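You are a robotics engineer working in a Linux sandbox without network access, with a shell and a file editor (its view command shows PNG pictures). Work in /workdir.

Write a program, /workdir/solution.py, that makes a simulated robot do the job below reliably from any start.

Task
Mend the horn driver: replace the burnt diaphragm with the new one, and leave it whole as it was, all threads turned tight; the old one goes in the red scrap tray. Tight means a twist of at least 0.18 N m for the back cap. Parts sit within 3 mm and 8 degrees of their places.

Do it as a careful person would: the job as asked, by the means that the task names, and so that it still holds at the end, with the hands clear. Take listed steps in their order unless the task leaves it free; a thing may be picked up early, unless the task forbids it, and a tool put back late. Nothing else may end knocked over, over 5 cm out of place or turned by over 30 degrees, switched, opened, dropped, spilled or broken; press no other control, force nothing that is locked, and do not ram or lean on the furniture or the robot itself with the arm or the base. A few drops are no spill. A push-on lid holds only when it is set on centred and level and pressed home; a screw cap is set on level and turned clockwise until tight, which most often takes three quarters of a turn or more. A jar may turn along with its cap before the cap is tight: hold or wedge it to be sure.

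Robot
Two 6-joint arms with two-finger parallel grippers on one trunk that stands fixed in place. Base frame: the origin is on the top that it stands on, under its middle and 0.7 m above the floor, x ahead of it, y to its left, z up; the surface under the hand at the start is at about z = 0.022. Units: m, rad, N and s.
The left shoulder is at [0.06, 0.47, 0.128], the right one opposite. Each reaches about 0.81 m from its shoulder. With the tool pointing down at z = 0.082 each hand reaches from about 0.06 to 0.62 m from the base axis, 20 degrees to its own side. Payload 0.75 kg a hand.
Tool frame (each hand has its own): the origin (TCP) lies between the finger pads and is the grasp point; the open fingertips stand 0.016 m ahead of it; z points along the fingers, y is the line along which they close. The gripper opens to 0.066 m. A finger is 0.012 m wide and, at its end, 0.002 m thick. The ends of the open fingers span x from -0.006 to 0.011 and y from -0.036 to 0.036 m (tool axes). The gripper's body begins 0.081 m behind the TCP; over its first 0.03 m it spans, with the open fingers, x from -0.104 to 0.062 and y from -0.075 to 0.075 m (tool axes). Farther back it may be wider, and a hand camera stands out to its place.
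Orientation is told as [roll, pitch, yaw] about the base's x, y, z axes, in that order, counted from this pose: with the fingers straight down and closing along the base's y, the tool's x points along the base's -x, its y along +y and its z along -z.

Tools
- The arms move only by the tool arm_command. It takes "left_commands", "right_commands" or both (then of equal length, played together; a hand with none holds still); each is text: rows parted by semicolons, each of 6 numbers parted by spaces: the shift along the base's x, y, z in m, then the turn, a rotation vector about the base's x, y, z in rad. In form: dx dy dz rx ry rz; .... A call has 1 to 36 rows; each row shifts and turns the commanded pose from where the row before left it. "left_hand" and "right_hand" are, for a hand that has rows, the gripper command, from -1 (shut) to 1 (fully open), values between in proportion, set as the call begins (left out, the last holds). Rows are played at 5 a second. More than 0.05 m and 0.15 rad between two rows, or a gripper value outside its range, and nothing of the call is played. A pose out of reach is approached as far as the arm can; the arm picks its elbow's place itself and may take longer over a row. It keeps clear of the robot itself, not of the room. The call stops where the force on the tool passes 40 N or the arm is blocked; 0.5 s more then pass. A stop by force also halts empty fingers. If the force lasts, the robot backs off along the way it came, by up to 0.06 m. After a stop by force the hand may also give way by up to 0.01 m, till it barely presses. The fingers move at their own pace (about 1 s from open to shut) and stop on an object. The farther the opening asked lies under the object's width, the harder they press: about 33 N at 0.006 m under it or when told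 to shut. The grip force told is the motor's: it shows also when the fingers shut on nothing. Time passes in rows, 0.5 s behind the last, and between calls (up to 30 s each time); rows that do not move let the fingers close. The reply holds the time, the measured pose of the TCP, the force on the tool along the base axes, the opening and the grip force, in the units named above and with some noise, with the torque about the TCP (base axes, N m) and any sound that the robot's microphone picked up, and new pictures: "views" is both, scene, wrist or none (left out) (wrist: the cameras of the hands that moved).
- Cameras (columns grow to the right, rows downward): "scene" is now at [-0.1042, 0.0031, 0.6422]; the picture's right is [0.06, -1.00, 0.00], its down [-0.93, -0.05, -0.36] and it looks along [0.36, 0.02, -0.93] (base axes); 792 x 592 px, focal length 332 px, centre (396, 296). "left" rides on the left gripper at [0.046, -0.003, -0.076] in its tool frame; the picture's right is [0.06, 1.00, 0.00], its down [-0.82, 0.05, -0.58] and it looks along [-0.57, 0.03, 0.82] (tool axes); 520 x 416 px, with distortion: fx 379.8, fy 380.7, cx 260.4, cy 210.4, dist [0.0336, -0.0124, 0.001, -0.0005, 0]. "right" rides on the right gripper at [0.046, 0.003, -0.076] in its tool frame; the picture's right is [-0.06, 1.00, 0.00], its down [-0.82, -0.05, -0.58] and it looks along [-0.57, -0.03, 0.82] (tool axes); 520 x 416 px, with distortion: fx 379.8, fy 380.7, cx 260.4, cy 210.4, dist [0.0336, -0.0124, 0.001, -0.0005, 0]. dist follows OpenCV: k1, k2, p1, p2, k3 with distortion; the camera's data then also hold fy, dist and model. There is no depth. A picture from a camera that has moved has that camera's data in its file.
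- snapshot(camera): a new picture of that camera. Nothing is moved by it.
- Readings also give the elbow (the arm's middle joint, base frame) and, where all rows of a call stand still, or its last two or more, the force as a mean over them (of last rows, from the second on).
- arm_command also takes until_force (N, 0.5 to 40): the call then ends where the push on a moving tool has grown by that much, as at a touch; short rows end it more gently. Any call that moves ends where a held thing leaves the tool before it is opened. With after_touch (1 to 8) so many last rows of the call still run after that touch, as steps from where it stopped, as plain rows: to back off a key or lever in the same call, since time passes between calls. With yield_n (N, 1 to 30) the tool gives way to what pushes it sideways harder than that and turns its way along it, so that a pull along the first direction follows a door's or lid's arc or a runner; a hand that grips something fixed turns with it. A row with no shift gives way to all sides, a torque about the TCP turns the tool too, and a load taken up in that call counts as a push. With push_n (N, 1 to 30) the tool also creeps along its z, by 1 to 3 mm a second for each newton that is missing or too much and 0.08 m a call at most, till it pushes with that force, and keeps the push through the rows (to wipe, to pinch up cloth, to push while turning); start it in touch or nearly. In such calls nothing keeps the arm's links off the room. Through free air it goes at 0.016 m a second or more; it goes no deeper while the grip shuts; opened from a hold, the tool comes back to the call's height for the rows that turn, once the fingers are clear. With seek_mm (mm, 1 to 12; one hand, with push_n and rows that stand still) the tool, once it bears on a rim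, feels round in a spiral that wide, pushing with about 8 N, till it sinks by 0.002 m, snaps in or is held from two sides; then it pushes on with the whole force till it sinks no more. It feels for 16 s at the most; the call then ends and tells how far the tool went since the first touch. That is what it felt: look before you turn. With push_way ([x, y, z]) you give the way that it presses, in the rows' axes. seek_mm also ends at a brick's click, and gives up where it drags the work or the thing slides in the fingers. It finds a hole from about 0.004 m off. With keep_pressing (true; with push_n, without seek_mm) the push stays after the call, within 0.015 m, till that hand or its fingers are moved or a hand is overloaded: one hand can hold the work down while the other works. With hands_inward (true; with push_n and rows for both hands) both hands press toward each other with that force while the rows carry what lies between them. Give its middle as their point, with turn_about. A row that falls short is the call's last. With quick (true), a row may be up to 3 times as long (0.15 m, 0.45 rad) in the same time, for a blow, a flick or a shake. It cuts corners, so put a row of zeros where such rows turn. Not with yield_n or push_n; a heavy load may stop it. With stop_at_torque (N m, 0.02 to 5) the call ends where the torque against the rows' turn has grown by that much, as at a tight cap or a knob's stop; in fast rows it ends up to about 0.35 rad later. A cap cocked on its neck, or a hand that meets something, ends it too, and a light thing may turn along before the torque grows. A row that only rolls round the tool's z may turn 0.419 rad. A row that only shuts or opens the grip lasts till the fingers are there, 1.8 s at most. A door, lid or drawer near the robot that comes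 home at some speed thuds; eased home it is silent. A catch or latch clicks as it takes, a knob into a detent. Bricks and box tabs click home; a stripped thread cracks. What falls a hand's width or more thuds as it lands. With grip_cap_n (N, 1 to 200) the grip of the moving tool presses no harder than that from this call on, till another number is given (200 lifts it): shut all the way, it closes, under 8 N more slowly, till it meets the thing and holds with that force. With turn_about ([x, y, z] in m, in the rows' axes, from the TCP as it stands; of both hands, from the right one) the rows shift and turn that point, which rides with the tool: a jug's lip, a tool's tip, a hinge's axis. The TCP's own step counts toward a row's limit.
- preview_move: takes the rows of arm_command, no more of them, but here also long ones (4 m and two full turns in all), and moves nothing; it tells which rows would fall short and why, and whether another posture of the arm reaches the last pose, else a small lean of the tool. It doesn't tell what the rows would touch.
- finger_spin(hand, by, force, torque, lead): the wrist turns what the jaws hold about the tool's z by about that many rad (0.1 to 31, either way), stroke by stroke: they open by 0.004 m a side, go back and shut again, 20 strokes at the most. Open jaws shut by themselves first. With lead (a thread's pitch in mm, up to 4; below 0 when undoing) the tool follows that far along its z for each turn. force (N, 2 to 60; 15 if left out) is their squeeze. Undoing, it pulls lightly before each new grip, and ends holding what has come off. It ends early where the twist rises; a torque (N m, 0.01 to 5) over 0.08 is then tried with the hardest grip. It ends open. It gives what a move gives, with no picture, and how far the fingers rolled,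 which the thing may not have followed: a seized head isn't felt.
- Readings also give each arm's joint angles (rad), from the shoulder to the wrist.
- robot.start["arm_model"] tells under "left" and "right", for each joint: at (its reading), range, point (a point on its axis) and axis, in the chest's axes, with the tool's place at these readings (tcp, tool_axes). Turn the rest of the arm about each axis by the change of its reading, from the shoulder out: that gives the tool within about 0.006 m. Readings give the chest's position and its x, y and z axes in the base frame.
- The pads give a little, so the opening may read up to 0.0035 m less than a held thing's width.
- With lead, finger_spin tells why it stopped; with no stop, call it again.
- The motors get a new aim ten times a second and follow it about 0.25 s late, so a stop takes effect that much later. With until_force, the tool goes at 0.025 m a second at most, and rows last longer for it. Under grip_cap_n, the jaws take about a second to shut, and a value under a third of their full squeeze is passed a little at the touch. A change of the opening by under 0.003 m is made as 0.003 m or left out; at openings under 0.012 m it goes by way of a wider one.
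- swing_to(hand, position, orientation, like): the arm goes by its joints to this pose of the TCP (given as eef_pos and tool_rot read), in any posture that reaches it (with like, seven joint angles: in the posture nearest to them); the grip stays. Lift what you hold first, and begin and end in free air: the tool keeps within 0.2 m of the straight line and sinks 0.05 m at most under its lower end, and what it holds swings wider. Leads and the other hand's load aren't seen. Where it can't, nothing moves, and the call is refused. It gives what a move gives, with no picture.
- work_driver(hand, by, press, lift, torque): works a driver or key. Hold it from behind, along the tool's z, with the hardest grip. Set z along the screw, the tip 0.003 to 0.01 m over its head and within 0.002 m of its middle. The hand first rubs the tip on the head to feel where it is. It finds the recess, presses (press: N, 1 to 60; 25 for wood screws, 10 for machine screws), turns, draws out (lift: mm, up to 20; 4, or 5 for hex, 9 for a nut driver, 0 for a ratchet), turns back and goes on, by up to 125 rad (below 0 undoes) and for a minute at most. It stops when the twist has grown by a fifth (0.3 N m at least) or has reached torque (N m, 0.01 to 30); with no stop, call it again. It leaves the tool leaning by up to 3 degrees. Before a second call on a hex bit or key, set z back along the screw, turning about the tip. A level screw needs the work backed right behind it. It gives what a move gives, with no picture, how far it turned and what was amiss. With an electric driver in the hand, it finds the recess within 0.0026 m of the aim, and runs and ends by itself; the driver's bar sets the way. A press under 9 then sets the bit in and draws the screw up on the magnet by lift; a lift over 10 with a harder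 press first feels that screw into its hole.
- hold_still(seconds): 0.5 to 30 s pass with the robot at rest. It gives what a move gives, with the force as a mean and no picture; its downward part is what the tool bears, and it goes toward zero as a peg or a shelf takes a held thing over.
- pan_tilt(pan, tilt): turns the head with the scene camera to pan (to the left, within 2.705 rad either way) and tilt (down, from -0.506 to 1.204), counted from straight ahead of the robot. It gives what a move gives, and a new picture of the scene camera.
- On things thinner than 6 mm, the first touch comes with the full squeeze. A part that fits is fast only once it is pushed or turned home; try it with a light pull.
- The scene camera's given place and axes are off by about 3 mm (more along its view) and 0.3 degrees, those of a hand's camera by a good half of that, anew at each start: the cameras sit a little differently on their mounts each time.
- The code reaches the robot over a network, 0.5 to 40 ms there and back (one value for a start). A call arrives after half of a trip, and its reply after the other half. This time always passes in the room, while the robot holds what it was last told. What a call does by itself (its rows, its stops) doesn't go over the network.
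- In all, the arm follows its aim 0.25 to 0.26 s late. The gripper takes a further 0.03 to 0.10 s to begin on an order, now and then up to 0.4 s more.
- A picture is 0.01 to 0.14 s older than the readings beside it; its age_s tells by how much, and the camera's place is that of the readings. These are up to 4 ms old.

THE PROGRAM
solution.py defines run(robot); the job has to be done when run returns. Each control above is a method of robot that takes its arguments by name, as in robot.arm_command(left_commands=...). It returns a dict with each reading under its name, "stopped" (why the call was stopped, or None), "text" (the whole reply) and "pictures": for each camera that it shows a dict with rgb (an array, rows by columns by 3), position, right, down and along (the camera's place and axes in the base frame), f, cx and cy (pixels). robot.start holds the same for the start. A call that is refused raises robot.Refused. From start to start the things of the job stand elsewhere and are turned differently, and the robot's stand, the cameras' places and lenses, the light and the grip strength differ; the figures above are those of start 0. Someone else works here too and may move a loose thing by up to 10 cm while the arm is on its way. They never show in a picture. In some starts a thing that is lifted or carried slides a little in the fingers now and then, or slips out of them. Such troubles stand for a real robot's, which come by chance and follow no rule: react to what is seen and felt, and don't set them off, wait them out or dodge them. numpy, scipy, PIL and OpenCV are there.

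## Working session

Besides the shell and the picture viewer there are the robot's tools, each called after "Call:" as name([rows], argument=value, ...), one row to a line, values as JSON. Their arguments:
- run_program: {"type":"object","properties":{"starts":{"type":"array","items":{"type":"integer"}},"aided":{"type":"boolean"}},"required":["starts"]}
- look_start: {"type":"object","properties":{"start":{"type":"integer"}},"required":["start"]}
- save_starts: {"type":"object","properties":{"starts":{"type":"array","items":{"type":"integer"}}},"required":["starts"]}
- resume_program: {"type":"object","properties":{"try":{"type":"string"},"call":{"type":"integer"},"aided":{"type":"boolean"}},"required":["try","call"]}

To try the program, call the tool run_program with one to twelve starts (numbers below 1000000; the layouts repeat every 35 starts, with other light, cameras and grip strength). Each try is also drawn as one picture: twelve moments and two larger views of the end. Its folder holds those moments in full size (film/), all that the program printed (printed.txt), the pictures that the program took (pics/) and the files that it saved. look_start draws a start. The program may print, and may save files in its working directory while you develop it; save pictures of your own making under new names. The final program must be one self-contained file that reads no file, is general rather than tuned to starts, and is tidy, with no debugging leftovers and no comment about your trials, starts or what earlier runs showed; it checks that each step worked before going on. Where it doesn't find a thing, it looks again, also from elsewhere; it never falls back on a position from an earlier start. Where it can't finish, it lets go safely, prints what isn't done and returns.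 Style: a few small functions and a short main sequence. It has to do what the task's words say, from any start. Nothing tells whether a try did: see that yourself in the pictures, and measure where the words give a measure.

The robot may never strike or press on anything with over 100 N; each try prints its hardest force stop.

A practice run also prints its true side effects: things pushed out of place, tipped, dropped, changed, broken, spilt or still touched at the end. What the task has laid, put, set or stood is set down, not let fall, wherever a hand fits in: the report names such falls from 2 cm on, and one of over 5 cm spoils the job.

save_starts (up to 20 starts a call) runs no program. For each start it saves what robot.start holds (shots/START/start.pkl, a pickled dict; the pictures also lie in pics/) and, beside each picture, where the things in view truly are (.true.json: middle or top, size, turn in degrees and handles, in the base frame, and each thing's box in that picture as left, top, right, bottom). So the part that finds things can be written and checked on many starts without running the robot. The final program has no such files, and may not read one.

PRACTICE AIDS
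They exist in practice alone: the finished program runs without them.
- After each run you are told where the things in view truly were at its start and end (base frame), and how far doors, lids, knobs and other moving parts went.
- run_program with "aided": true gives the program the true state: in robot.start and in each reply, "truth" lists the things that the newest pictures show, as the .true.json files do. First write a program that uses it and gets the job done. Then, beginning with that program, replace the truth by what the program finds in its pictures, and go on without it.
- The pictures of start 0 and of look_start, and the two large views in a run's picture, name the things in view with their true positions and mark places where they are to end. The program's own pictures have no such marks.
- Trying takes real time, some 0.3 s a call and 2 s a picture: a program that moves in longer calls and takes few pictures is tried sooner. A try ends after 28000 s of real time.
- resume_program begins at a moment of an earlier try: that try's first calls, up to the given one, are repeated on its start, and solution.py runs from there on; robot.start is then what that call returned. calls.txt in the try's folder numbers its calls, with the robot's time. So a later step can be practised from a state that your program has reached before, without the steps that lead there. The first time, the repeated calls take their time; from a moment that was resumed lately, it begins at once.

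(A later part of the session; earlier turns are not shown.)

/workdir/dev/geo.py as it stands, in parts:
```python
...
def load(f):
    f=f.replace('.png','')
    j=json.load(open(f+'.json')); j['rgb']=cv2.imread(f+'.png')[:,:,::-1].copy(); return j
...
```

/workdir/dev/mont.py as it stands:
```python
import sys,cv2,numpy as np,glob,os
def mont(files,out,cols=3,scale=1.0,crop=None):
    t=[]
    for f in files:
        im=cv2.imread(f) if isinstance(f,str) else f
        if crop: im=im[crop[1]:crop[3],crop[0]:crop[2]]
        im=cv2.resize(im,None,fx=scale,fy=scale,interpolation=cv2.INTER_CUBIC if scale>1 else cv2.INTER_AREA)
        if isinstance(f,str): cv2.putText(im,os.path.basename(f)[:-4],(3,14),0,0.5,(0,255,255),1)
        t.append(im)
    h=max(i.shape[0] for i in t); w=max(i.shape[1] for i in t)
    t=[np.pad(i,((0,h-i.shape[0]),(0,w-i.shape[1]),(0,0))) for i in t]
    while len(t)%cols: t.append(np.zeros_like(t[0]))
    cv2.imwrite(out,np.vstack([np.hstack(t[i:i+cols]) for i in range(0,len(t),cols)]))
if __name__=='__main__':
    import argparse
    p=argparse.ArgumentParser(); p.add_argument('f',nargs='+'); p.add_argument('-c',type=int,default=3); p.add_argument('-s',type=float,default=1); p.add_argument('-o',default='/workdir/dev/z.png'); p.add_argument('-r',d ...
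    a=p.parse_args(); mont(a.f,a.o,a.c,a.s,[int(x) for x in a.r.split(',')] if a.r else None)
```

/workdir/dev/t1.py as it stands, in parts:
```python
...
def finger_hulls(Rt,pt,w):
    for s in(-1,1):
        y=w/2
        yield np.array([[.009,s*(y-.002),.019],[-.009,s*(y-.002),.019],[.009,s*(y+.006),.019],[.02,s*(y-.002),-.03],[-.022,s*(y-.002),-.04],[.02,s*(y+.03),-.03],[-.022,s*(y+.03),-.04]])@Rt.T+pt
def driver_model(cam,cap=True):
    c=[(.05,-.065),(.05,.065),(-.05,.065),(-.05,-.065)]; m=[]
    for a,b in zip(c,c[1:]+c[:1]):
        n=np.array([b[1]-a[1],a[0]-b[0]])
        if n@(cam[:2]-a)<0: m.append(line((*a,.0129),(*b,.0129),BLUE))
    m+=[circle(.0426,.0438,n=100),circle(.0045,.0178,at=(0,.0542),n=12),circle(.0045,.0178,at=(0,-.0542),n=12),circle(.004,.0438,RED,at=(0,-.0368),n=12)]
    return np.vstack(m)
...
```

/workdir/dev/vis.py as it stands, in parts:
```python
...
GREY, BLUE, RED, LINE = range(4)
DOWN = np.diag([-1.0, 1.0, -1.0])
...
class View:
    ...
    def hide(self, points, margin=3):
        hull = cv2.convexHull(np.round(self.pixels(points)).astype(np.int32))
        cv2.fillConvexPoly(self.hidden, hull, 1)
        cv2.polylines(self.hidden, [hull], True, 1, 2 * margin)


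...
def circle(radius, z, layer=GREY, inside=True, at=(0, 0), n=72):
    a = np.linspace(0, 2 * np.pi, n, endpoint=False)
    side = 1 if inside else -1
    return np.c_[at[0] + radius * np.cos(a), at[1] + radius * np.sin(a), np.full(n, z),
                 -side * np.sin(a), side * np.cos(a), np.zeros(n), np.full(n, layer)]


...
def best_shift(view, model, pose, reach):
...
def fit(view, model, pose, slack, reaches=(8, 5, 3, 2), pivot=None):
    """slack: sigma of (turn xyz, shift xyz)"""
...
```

View /workdir/dev/z.png

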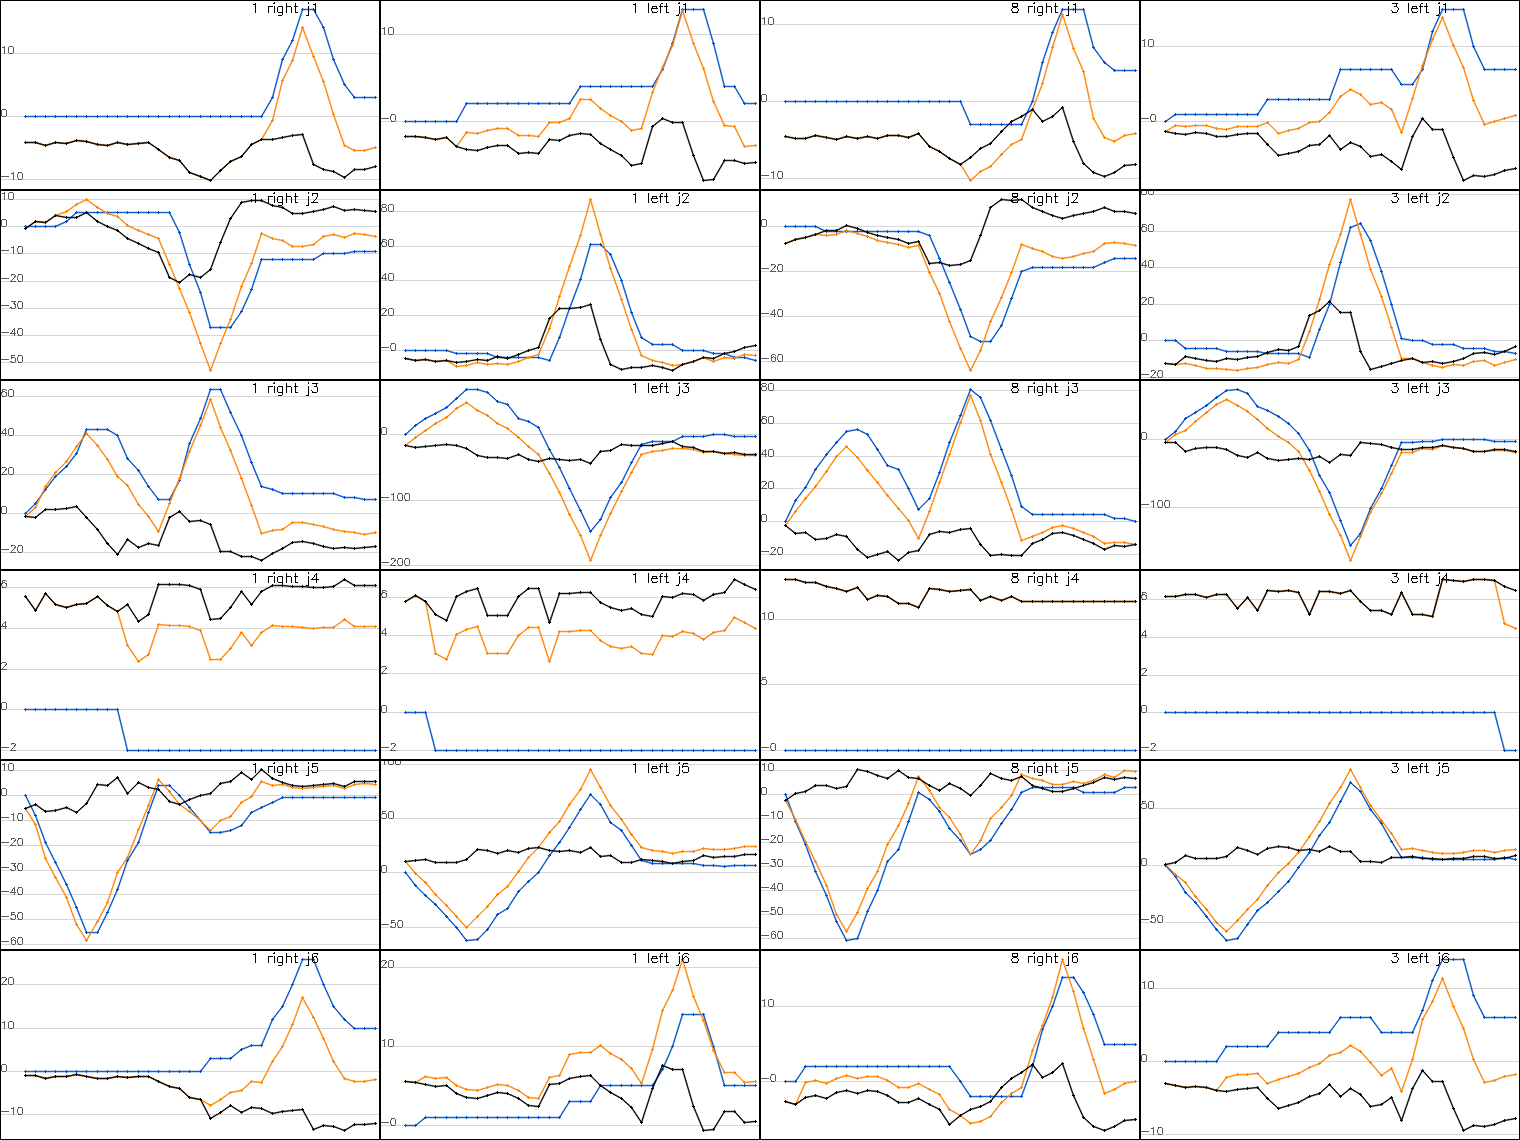

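```bash
cd /workdir; cat > dev/t2.py <<'E'
import sys,pickle,time; sys.path.insert(0,'dev')
from t1 import *
np.set_printoptions(suppress=True,linewidth=200)
out={}
for s in (1,8,3,4):
  log=pickle.load(open(f'runs/009_start{s}/log.pkl','rb')); C=np.array([.14,0 if s==8 else -.05,0])
  for h in('right','left'):
    A=[];Bv=[];pics=[]
    for i,(name,kw,o) in enumerate(log):
        if h not in o.get('pictures',{}): continue
        v=View(o['pictures'][h]); Rt=Rot.from_euler('xyz',o[h+'_tool_rot']).as_matrix()@DOWN; pt=np.array(o[h+'_eef_pos'])
        for hu in finger_hulls(Rt,pt,o[h+'_gripper_width']): v.hide(hu)
        pose=(np.eye(3),C)
        m=driver_model(v.place-C); ring=circle(.012,.09,LINE,n=48)
        pose=(pose[0],pose[1]+best_shift(v,m,pose,60))
        v.hide(np.vstack([circle(.03,.045),circle(.03,.076)])[:,:3]+pose[1])
        pose,q=fit(v,m,pose,[.1,.1,.1,.02,.02,.01],(12,8,5,3,2))
        hid=v.hidden.copy(); v.hidden[:]=0
        sh=best_shift(v,ring,pose,20); p2,q2=fit(v,ring,(pose[0],pose[1]+sh),[0,0,0,.01,.01,.01])
        Rd,pd=pose; dp=Rd.T@(pt-pd)+C-pt
        print(s,h,i+1,pt,'yaw',o[h+'_tool_rot'][2],'q',round(q,2),round(q2,2),'dR',Rot.from_matrix(Rd.T).as_rotvec().round(3),'dp',(dp*1e3).round(1),'ring off',((p2[1]-pd)*1e3).round(1))
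        if len(A)<3: A.append(np.c_[np.eye(2),-Rt[:2,:2]*-1]); Bv.append(dp[:2])
        pics.append((o['pictures'][h],o[h+'_gripper_width']))
    x=np.linalg.lstsq(np.vstack(A),np.concatenate(Bv),rcond=None); print('   mount xy',(x[0][2:]*1e3).round(2),'d0',(x[0][:2]*1e3).round(1),np.sqrt(x[1])*1e3)
    out[s,h]=(x[0][2:],pics)
pickle.dump(out,open('dev/mounts.pkl','wb'))
E
python3 dev/t2.py
```

```text
1 right 3 [ 0.1339 -0.0546  0.1571] yaw -1.204 q 0.98 1.0 dR [0.003 0.029 0.021] dp [-0.3 -1.8  0.7] ring off [-0.  -0.1  0.2]
1 right 4 [ 0.1329 -0.0527  0.1568] yaw 1.896 q 0.95 1.0 dR [0.005 0.033 0.02 ] dp [-1.4 -3.4  0.4] ring off [ 0.  -0.  -0.1]
1 right 5 [ 0.1341 -0.0516  0.1565] yaw 0.004 q 0.91 1.0 dR [0.004 0.029 0.022] dp [-1.5 -1.7  0.4] ring off [-0.  -0.2  0.2]
1 right 12 [ 0.1341 -0.0511  0.1406] yaw 0.004 q 0.91 1.0 dR [0.004 0.028 0.02 ] dp [-1.6 -1.4  0.3] ring off [-0.1 -0.1  0.1]
1 right 19 [ 0.1334 -0.0532  0.1513] yaw 0.004 q 0.93 1.0 dR [0.004 0.03  0.02 ] dp [-1.6 -1.5  0.8] ring off [ 0.1 -0.1  0.1]
1 right 24 [ 0.1316 -0.0653  0.1519] yaw 0.0 q 0.92 1.0 dR [0.004 0.027 0.019] dp [-1.5 -1.5  0.2] ring off [-0.2 -0.1  0.2]
1 right 29 [ 0.1339 -0.0541  0.1569] yaw -0.004 q 0.91 1.0 dR [0.003 0.028 0.021] dp [-1.4 -1.5  0.5] ring off [ 0.  -0.1  0.1]
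1 right 33 [ 0.1265 -0.053   0.1577] yaw -0.005 q 0.92 1.0 dR [0.003 0.027 0.021] dp [-1.5 -1.5  0.5] ring off [-0.1 -0.1  0.2]
1 right 37 [ 0.1316 -0.0533  0.1573] yaw -0.003 q 0.92 1.0 dR [0.004 0.029 0.021] dp [-1.4 -1.6  0.4] ring off [-0.  -0.1  0.2]
   mount xy [0.56 0.82] d0 [-0.9 -2.6] [0.14830638]
1 left 42 [ 0.1339 -0.0456  0.1616] yaw 1.196 q 0.98 1.0 dR [0.036 0.045 0.037] dp [6.7 6.7 3.3] ring off [ 0.   0.2 -0.7]
1 left 43 [ 0.133  -0.0474  0.1614] yaw -1.899 q 0.92 1.0 dR [0.032 0.042 0.036] dp [ 5.9 11.4  3.9] ring off [ 0.   0.1 -0.3]
1 left 44 [ 0.1355 -0.0486  0.1506] yaw -0.007 q 0.94 1.0 dR [0.035 0.046 0.038] dp [5.  7.9 3.7] ring off [ 0.4  0.  -0.3]
1 left 51 [ 0.1343 -0.0483  0.1294] yaw -0.007 q 0.89 1.0 dR [0.036 0.044 0.041] dp [4.6 7.5 3.6] ring off [ 0.1 -0.1  0.1]
1 left 58 [ 0.1339 -0.0471  0.1486] yaw -0.006 q 0.92 1.0 dR [0.037 0.046 0.039] dp [5.  7.6 4.1] ring off [ 0.3 -0.1 -0.2]
1 left 63 [ 0.135  -0.0619  0.1611] yaw -0.007 q 0.94 1.0 dR [0.036 0.044 0.035] dp [4.9 8.  3.7] ring off [ 0.1 -0.  -0. ]
1 left 68 [ 0.1334 -0.0499  0.1498] yaw -0.005 q 0.92 1.0 dR [0.036 0.048 0.037] dp [5.1 7.5 3.8] ring off [ 0.4 -0.  -0.2]
1 left 72 [ 0.128  -0.0489  0.1505] yaw -0.007 q 0.96 1.0 dR [0.037 0.044 0.039] dp [4.7 7.7 3.8] ring off [ 0.1 -0.1 -0.1]
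1 left 76 [ 0.1336 -0.0481  0.1504] yaw -0.006 q 0.94 1.0 dR [0.035 0.048 0.038] dp [5.  7.7 3.9] ring off [ 0.3  0.  -0. ]
   mount xy [ 1.88 -1.17] d0 [6.6 9.1] [0.51251783]
8 right 3 [ 0.1361 -0.0019  0.1597] yaw -1.194 q 0.95 1.0 dR [-0.029 -0.027  0.06 ] dp [ 2.1 -1.5 -1.9] ring off [-0.1 -0.3 -0.1]
8 right 4 [ 0.1337 -0.0019  0.157 ] yaw 1.897 q 0.92 1.0 dR [-0.029 -0.022  0.063] dp [ 6.9 -3.5 -2.3] ring off [-0.1  0.3 -0.4]
8 right 5 [ 0.1354 -0.001   0.1534] yaw 0.003 q 0.94 1.0 dR [-0.031 -0.025  0.061] dp [ 3.3 -3.7 -2.3] ring off [ 0.3 -0.1 -0.4]
8 right 12 [ 0.135  -0.0015  0.1365] yaw 0.005 q 0.92 1.0 dR [-0.03  -0.023  0.063] dp [ 3.6 -4.  -2.2] ring off [ 0.4 -0.1 -0.3]
8 right 19 [ 0.1348 -0.0025  0.1517] yaw 0.003 q 0.92 1.0 dR [-0.03  -0.026  0.062] dp [ 3.  -3.8 -2.2] ring off [ 0.2 -0.1 -0.3]
8 right 24 [ 0.134  -0.0155  0.1519] yaw 0.005 q 0.87 1.0 dR [-0.029 -0.024  0.063] dp [ 3.3 -3.7 -2. ] ring off [ 0.3 -0.1 -0.2]
8 right 29 [ 0.1358 -0.0036  0.1595] yaw 0.004 q 0.92 1.0 dR [-0.031 -0.028  0.061] dp [ 2.8 -4.1 -2.6] ring off [ 0.1  0.  -0.5]
8 right 33 [ 0.1287 -0.0015  0.1598] yaw 0.004 q 0.93 1.0 dR [-0.029 -0.029  0.06 ] dp [ 3.  -3.9 -2.3] ring off [ 0.1 -0.1 -0.4]
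8 right 37 [ 0.1323 -0.0022  0.1589] yaw 0.004 q 0.93 1.0 dR [-0.028 -0.025  0.061] dp [ 3.  -4.  -1.6] ring off [ 0.4 -0.1 -0.5]
   mount xy [ 1.64 -1.75] d0 [ 4.6 -2.3] [0.6129662]
8 left 42 [0.1329 0.003  0.1599] yaw 1.195 q 0.98 1.0 dR [-0.02   0.05   0.001] dp [-5.7 -0.6  0.6] ring off [-0.1  0.  -0.2]
8 left 43 [0.1351 0.0013 0.1597] yaw -1.895 q 0.95 1.0 dR [-0.028  0.049  0.002] dp [-3.4 -1.   0.7] ring off [-0.1  0.2 -0.4]
8 left 44 [0.1358 0.0001 0.1543] yaw -0.003 q 0.96 1.0 dR [-0.022  0.049  0.003] dp [-4.5  0.2  1.1] ring off [-0.  -0.1 -0. ]
8 left 51 [0.1352 0.0005 0.1381] yaw -0.004 q 0.94 1.0 dR [-0.022  0.05   0.007] dp [-4.3  0.4  1.4] ring off [ 0.1 -0.1 -0.1]
8 left 58 [0.1352 0.0019 0.1525] yaw -0.004 q 0.92 1.0 dR [-0.02   0.05   0.005] dp [-4.2 -0.4  0.9] ring off [ 0.2 -0.2 -0.3]
8 left 63 [ 0.1356 -0.0129  0.1596] yaw -0.003 q 0.94 1.0 dR [-0.021  0.05   0.002] dp [-3.9  0.4  0.9] ring off [ 0.1 -0.1 -0.2]
8 left 68 [ 0.1343 -0.0017  0.1502] yaw -0.003 q 0.95 1.0 dR [-0.021  0.05   0.002] dp [-4.5 -0.2  1. ] ring off [ 0.1 -0.1 -0.3]
8 left 72 [ 0.1274 -0.0006  0.1505] yaw -0.003 q 0.95 1.0 dR [-0.019  0.05   0.006] dp [-4.5  0.   1.1] ring off [ 0.1 -0.2 -0.1]
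8 left 76 [0.1325 0.0002 0.1513] yaw -0.002 q 0.95 1.0 dR [-0.02   0.051  0.004] dp [-4.5  0.   1. ] ring off [ 0.1 -0.1 -0.2]
   mount xy [0.13 1.1 ] d0 [-4.5 -0.9] [0.2037784]
3 right 3 [ 0.1323 -0.0545  0.1562] yaw -1.194 q 0.97 1.0 dR [ 0.021 -0.021  0.011] dp [-2.9  2.9 -0.3] ring off [-0.1 -0.1  0.2]
3 right 4 [ 0.1337 -0.052   0.154 ] yaw 1.896 q 0.94 1.0 dR [ 0.023 -0.015  0.01 ] dp [-2.8  6.2 -0.8] ring off [ 0.1  0.1 -0.3]
3 right 5 [ 0.1344 -0.0511  0.1545] yaw 0.002 q 0.93 1.0 dR [ 0.022 -0.016  0.012] dp [-0.9  4.6 -0.3] ring off [ 0.5 -0.1 -0.2]
3 right 12 [ 0.1339 -0.0521  0.1384] yaw 0.002 q 0.92 1.0 dR [ 0.023 -0.019  0.013] dp [-1.6  4.5 -0.4] ring off [ 0.2 -0.1 -0. ]
3 right 19 [ 0.1339 -0.0529  0.1519] yaw 0.002 q 0.94 1.0 dR [ 0.022 -0.019  0.012] dp [-1.5  4.6 -0.3] ring off [ 0.1 -0.1 -0.1]
3 right 24 [ 0.133  -0.0657  0.1523] yaw 0.0 q 0.92 1.0 dR [ 0.022 -0.018  0.012] dp [-1.2  4.6 -0.3] ring off [0.2 0.  0.1]
3 right 29 [ 0.1349 -0.0533  0.1574] yaw 0.0 q 0.93 1.0 dR [ 0.023 -0.018  0.011] dp [-1.3  4.  -0.6] ring off [ 0.3 -0.1 -0.2]
3 right 33 [ 0.1274 -0.052   0.1577] yaw 0.0 q 0.93 1.0 dR [ 0.022 -0.018  0.011] dp [-1.4  4.6 -0.3] ring off [ 0.1 -0.   0.1]
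3 right 37 [ 0.132  -0.0525  0.1577] yaw 0.0 q 0.92 1.0 dR [ 0.023 -0.018  0.011] dp [-1.3  4.4 -0.2] ring off [ 0.3 -0.1 -0.2]
   mount xy [-1.63 -0.45] d0 [-2.8  4.7] [0.60457725]
3 left 42 [ 0.1357 -0.0468  0.1618] yaw 1.196 q 0.94 1.0 dR [ 0.01  -0.034 -0.035] dp [ 0.2 -1.6 -2. ] ring off [-0.   0.2  0. ]
3 left 43 [ 0.1332 -0.0483  0.1618] yaw -1.899 q 0.95 1.0 dR [ 0.007 -0.039 -0.036] dp [ 1.4 -0.9 -2.1] ring off [-0.1  0.1  0.1]
3 left 44 [ 0.1358 -0.0495  0.1531] yaw 0.002 q 0.88 1.0 dR [ 0.012 -0.033 -0.035] dp [ 0.7 -0.7 -1.8] ring off [ 0.3  0.  -0. ]
3 left 51 [ 0.135  -0.0487  0.1296] yaw 0.002 q 0.87 1.0 dR [ 0.012 -0.036 -0.037] dp [ 0.5 -0.4 -2. ] ring off [ 0.2 -0.   0.1]
3 left 58 [ 0.1339 -0.0478  0.1503] yaw 0.002 q 0.9 1.0 dR [ 0.013 -0.033 -0.035] dp [ 0.8 -1.  -2.1] ring off [ 0.3 -0.1 -0. ]
3 left 63 [ 0.1346 -0.0634  0.1617] yaw 0.002 q 0.87 1.0 dR [ 0.012 -0.034 -0.033] dp [ 0.5 -0.7 -1.8] ring off [ 0.3  0.  -0.1]
3 left 68 [ 0.1328 -0.0493  0.1501] yaw 0.002 q 0.88 1.0 dR [ 0.012 -0.034 -0.035] dp [ 0.6 -0.8 -1.8] ring off [ 0.3 -0.   0. ]
3 left 72 [ 0.1278 -0.0496  0.1508] yaw 0.002 q 0.94 1.0 dR [ 0.011 -0.035 -0.036] dp [ 0.7 -0.8 -2. ] ring off [0.1 0.  0.2]
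3 left 76 [ 0.1324 -0.0489  0.1514] yaw 0.002 q 0.91 1.0 dR [ 0.012 -0.036 -0.036] dp [ 0.5 -1.  -1.5] ring off [ 0.2 -0.1  0.1]
   mount xy [0.43 0.5 ] d0 [ 0.9 -1.2] [0.34105736]
4 right 3 [ 0.1353 -0.0535  0.1573] yaw -1.201 q 0.96 1.0 dR [ 0.044 -0.028  0.01 ] dp [-6.7 11.  -0.1] ring off [-0.  -0.1  0. ]
4 right 4 [ 0.1343 -0.0517  0.1542] yaw 1.899 q 0.96 1.0 dR [ 0.047 -0.026  0.009] dp [-7.  11.8 -0.3] ring off [ 0.   0.1 -0.2]
4 right 5 [ 0.1348 -0.0517  0.1546] yaw 0.0 q 0.92 1.0 dR [ 0.048 -0.024  0.011] dp [-5.9 11.4  0.2] ring off [ 0.3 -0.3  0.3]
4 right 12 [ 0.1355 -0.0506  0.1411] yaw 0.0 q 0.91 1.0 dR [ 0.047 -0.024  0.01 ] dp [-6.2 11.5  0.4] ring off [ 0.3 -0.2  0.2]
4 right 19 [ 0.1353 -0.0523  0.1522] yaw -0.002 q 0.93 1.0 dR [ 0.049 -0.026  0.011] dp [-6.2 11.2  0.1] ring off [ 0.2 -0.3  0.4]
4 right 24 [ 0.1349 -0.0647  0.152 ] yaw -0.002 q 0.91 1.0 dR [ 0.046 -0.028  0.011] dp [-6.1 12.3  0. ] ring off [ 0.1 -0.1  0.3]
4 right 29 [ 0.1362 -0.0528  0.1581] yaw -0.004 q 0.9 1.0 dR [ 0.047 -0.027  0.01 ] dp [-6.1 11.4  0.2] ring off [ 0.1 -0.2  0.3]
4 right 33 [ 0.129  -0.0514  0.1576] yaw -0.002 q 0.91 1.0 dR [ 0.049 -0.027  0.01 ] dp [-6.5 11.5 -0. ] ring off [ 0.1 -0.3  0.2]
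4 right 37 [ 0.1342 -0.052   0.1583] yaw -0.002 q 0.92 1.0 dR [ 0.048 -0.025  0.011] dp [-6.3 11.   0.2] ring off [ 0.3 -0.3  0.1]
   mount xy [-0.55 -0.01] d0 [-6.7 11.4] [0.42982951]
4 left 42 [ 0.1332 -0.0463  0.1633] yaw 1.199 q 0.97 1.0 dR [-0.005 -0.028 -0.092] dp [-1.5 -4.4  0.3] ring off [ 0.1  0.2 -0.5]
4 left 43 [ 0.1334 -0.0476  0.1622] yaw -1.897 q 0.96 1.0 dR [-0.008 -0.03  -0.092] dp [-0.  -4.9 -0. ] ring off [ 0.1  0.  -0.4]
4 left 44 [ 0.1352 -0.0484  0.1532] yaw 0.0 q 0.96 1.0 dR [-0.005 -0.026 -0.092] dp [-0.7 -4.2  0.7] ring off [ 0.4  0.  -0.4]
4 left 51 [ 0.1346 -0.0489  0.1312] yaw -0.002 q 0.92 1.0 dR [-0.004 -0.026 -0.093] dp [-0.6 -3.9  0.5] ring off [ 0.4 -0.1 -0.3]
4 left 58 [ 0.1342 -0.0474  0.1502] yaw 0.0 q 0.96 1.0 dR [-0.005 -0.029 -0.092] dp [-1.  -3.9  0.3] ring off [ 0.1 -0.  -0.3]
4 left 63 [ 0.1344 -0.0615  0.1621] yaw 0.0 q 0.94 1.0 dR [-0.003 -0.029 -0.09 ] dp [-0.9 -3.9  0.2] ring off [ 0.2 -0.1 -0.6]
4 left 68 [ 0.1329 -0.0494  0.1501] yaw -0.002 q 0.92 1.0 dR [-0.005 -0.028 -0.091] dp [-0.6 -4.2  0.4] ring off [ 0.3 -0.  -0.5]
4 left 72 [ 0.1265 -0.0489  0.1497] yaw 0.0 q 0.96 1.0 dR [-0.005 -0.031 -0.092] dp [-0.5 -4.1  0.8] ring off [-0.  -0.1 -0.2]
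4 left 76 [ 0.1318 -0.0483  0.1516] yaw 0.0 q 0.95 1.0 dR [-0.004 -0.027 -0.093] dp [-1.1 -4.3  0.4] ring off [ 0.3 -0.1 -0.4]
   mount xy [-0.01  0.7 ] d0 [-0.8 -4.7] [0.25750715]
```

```bash
cd /workdir; ls; ls dev runs; cat dev/base0.py; cat dev/vis.py
```

```text
dev
pics
runs
shots
solution.py
start0
dev:
base0.py
f1.py
g1.py
g2.py
geo.py
h1.py
m0.png
m1.png
m1.py
m2.png
mont.py
mounts.pkl
plot.py
show.sh
t1.py
t2.py
vis.py
z.png
z2.png

runs:
003_start0
004_start0
005_start0
006_start0
007_start0
008_start0
009_start1
009_start3
009_start4
009_start8
import numpy as np, cv2, pickle
from scipy.spatial.transform import Rotation as Rot
from scipy.optimize import least_squares
DOWN = np.diag([-1.0, 1.0, -1.0])
def rays(p,uv):
    K=np.array([[p['f'],0,p['cx']],[0,p.get('fy',p['f']),p['cy']],[0,0,1]])
    n=cv2.undistortPoints(np.array(uv,float).reshape(-1,1,2),K,np.array(p.get('dist',[0]*5),float)).reshape(-1,2)
    R=np.array([p['right'],p['down'],p['along']])
    return np.c_[n,np.ones(len(n))]@R
def plane(p,uv,z):
    r=rays(p,uv); o=np.array(p['position']); return o+r*((z-o[2])/r[:,2])[:,None]
class B:
    def __init__(s, robot):
        s.r = robot; s.last = dict(robot.start); s.log=[]; s.n=0
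        s.cp={h:s.pos(h) for h in('left','right')}; s.cr={h:s.rot(h) for h in('left','right')}
    def call(s, name, show=True, **kw):
        try:
            o = getattr(s.r, name)(**kw)
        except s.r.Refused as e:
            print('REFUSED', name, e); return None
        s.n+=1
        s.last = {**s.last, **o}
        s.log.append((name, kw, {k:v for k,v in o.items()}))
        h=kw.get('hand') or ('left' if 'left_commands' in kw else 'right')
        if show:
            print(s.n,'>>', name, {k:v for k,v in kw.items() if 'commands' not in k}, 't',o.get('clock'), 'stopped',o.get('stopped'))
            l=s.last
            print('    ',h,'cmd',s.cp[h].round(4),s.cr[h].as_euler('xyz').round(3),'pos',l[h+'_eef_pos'],l[h+'_tool_rot'],'F',l[h+'_contact_force'],'M',l[h+'_moment'],'w',l[h+'_gripper_width'],l[h+'_grip_force'])
            for t in o['text'].split('\n'):
                if not t.startswith(('left_','right_','chest','head pan','clock','left joints','right joints')): print('     #',t)
            for t in o.get('truth',[]) if isinstance(o.get('truth'),list) else []:
                if any(k in t['name'] for k in('diaphragm','back cap')): print('     T',{k:v for k,v in t.items() if k!='box'})
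        return o
    def pos(s,h): return np.array(s.last[h+'_eef_pos'])
    def rot(s,h): return Rot.from_euler('xyz', s.last[h+'_tool_rot'])
    def step(s,h,d,rv=(0,0,0),speed=0.03,still=0,show=True,**kw):
        d=np.array(d,float); rv=np.array(rv,float)
        n=int(max(1,np.ceil(np.linalg.norm(d)/speed),np.ceil(np.linalg.norm(rv)/0.12)))
        rows=[np.r_[d,rv]/n]*n+[np.zeros(6)]*still
        txt='; '.join(' '.join(f'{x:.5f}' for x in r) for r in rows)
        s.cp[h]=s.cp[h]+d; s.cr[h]=Rot.from_rotvec(rv)*s.cr[h]
        return s.call('arm_command',show=show,**{h+'_commands':txt},**kw)
    def goto(s,h,p,rpy=(0,0,0),**kw):
        R=rpy if isinstance(rpy,Rot) else Rot.from_euler('xyz',rpy)
        rv=(R*s.cr[h].inv()).as_rotvec()
        return s.step(h,np.array(p)-s.cp[h],rv,**kw)
    def sync(s,h): s.cp[h]=s.pos(h); s.cr[h]=s.rot(h)
    def save(s,name='log.pkl'):
        pickle.dump(s.log,open(name,'wb'))
import cv2
import numpy as np
from scipy.ndimage import gaussian_filter, map_coordinates
from scipy.optimize import least_squares
from scipy.spatial.transform import Rotation as Rot

GREY, BLUE, RED, LINE = range(4)
DOWN = np.diag([-1.0, 1.0, -1.0])


def turn(vector):
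    return Rot.from_rotvec(vector).as_matrix()


def yawed(angle):
    return turn([0, 0, angle])


class View:
    def __init__(self, picture):
        self.rgb = picture["rgb"].astype(np.float32)
        self.axes = Rot.from_matrix(np.array([picture[k] for k in ("right", "down", "along")]).T).as_matrix()
        self.place = np.array(picture["position"], float)
        self.lens = np.array([[picture["f"], 0, picture["cx"]], [0, picture.get("fy", picture["f"]), picture["cy"]], [0, 0, 1]])
        self.dist = np.array(picture.get("dist", [0] * 5), float)
        r, g, b = np.moveaxis(self.rgb / np.percentile(self.rgb, 70), 2, 0)
        grey = (r + g + b) / 3
        self.layers = [gaussian_filter(a, 0.7) for a in (grey, 2 * (b - r), 2 * (r - g), grey)]
        self.hidden = np.zeros(grey.shape, np.uint8)

    def pixels(self, points):
        c = (np.asarray(points) - self.place) @ self.axes
        x, y = c[..., 0] / c[..., 2], c[..., 1] / c[..., 2]
        k1, k2, p1, p2, k3 = self.dist
        r = np.minimum(x * x + y * y, 2)
        s = 1 + r * (k1 + r * (k2 + r * k3))
        x, y = x * s + 2 * p1 * x * y + p2 * (r + 2 * x * x), y * s + p1 * (r + 2 * y * y) + 2 * p2 * x * y
        return np.stack([x, y], -1) * np.diag(self.lens)[:2] + self.lens[:2, 2]

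    def on_level(self, pixels, z):
        flat = cv2.undistortPoints(np.array(pixels, float).reshape(-1, 1, 2), self.lens, self.dist).reshape(-1, 2)
        rays = np.c_[flat, np.ones(len(flat))] @ self.axes.T
        return self.place + rays * ((z - self.place[2]) / rays[:, 2:])

    def hide(self, points, margin=3):
        hull = cv2.convexHull(np.round(self.pixels(points)).astype(np.int32))
        cv2.fillConvexPoly(self.hidden, hull, 1)
        cv2.polylines(self.hidden, [hull], True, 1, 2 * margin)


def sample(image, pixels, outside=np.nan):
    return map_coordinates(image, [pixels[..., 1], pixels[..., 0]], order=1, cval=outside)


def circle(radius, z, layer=GREY, inside=True, at=(0, 0), n=72):
    a = np.linspace(0, 2 * np.pi, n, endpoint=False)
    side = 1 if inside else -1
    return np.c_[at[0] + radius * np.cos(a), at[1] + radius * np.sin(a), np.full(n, z),
                 -side * np.sin(a), side * np.cos(a), np.zeros(n), np.full(n, layer)]


def line(a, b, layer=GREY, n=30):
    a, b = np.array(a, float), np.array(b, float)
    return np.c_[a + np.linspace(0.06, 0.94, n)[:, None] * (b - a),
                 np.tile((b - a) / np.linalg.norm(b - a), (n, 1)), np.full(n, layer)]


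def edge_pixels(view, model, pose):
    axes, place = pose
    points = model[:, :3] @ axes.T + place
    at = view.pixels(points)
    along = view.pixels(points + 1e-4 * model[:, 3:6] @ axes.T) - at
    normal = along[:, ::-1] * [1, -1] / np.linalg.norm(along, axis=1, keepdims=True)
    return at, normal


def contrast(view, model, at, normal, gap):
    out = np.zeros(at.shape[:-1])
    for layer in np.unique(model[:, 6]).astype(int):
        k = model[:, 6] == layer
        image, step = view.layers[layer], gap * normal[k, None]
        if layer == LINE:
            out[k] = sample(image, at[k]) - np.maximum(sample(image, at[k] + 2.5 * step), sample(image, at[k] - 2.5 * step))
        else:
            out[k] = sample(image, at[k] + step) - sample(image, at[k] - step)
    return np.where(sample(view.hidden, at, 1) > 0, np.nan, out)


def best_shift(view, model, pose, reach):
    at, normal = edge_pixels(view, model, pose)
    steps = np.arange(-reach, reach + 1, 2.0)
    shifts = np.stack(np.meshgrid(steps, steps), -1).reshape(-1, 2)
    score = np.nan_to_num(np.clip(contrast(view, model, at[:, None] + shifts, normal, 3), -0.3, 0.3)).mean(0)
    shift = shifts[score.argmax()]
    middle = model[:, :3].mean(0) @ pose[0].T + pose[1]
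    return view.on_level(view.pixels(middle) + shift, middle[2])[0] - middle


def fit(view, model, pose, slack, reaches=(8, 5, 3, 2), pivot=None):
    """slack: sigma of (turn xyz, shift xyz)"""
    slack = np.array(slack, float)
    pivot = pose[1] if pivot is None else pivot

    def posed(x):
        r = turn(x[:3] * slack[:3])
        return r @ pose[0], r @ (pose[1] - pivot) + pivot + x[3:] * slack[3:]

    x = np.zeros(6)
    for reach in reaches:
        at, normal = edge_pixels(view, model, posed(x))
        steps = np.arange(-reach, reach + 0.1, 0.25)
        c = contrast(view, model, at[:, None] + normal[:, None] * steps[:, None], normal, 1.0)
        seen = ~np.isnan(c).any(1)
        c = np.nan_to_num(c)
        peak = c.argmax(1)
        good = seen & (c.max(1) > 0.06) & (peak > 0) & (peak < len(steps) - 1)
        found, normal, points = (at + normal * steps[peak, None])[good], normal[good], model[good, :3]

        def misses(x):
            axes, place = posed(x)
            return np.r_[((view.pixels(points @ axes.T + place) - found) * normal).sum(1), x]

        result = least_squares(misses, x, loss="cauchy", f_scale=0.3 * reach)
        x = result.x
    close = np.sum(abs(result.fun[:-6]) < 1.0)
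    view.debug = (found, result.fun[:-6])
    return posed(x), close / max(seen.sum(), 0.25 * len(model))
```

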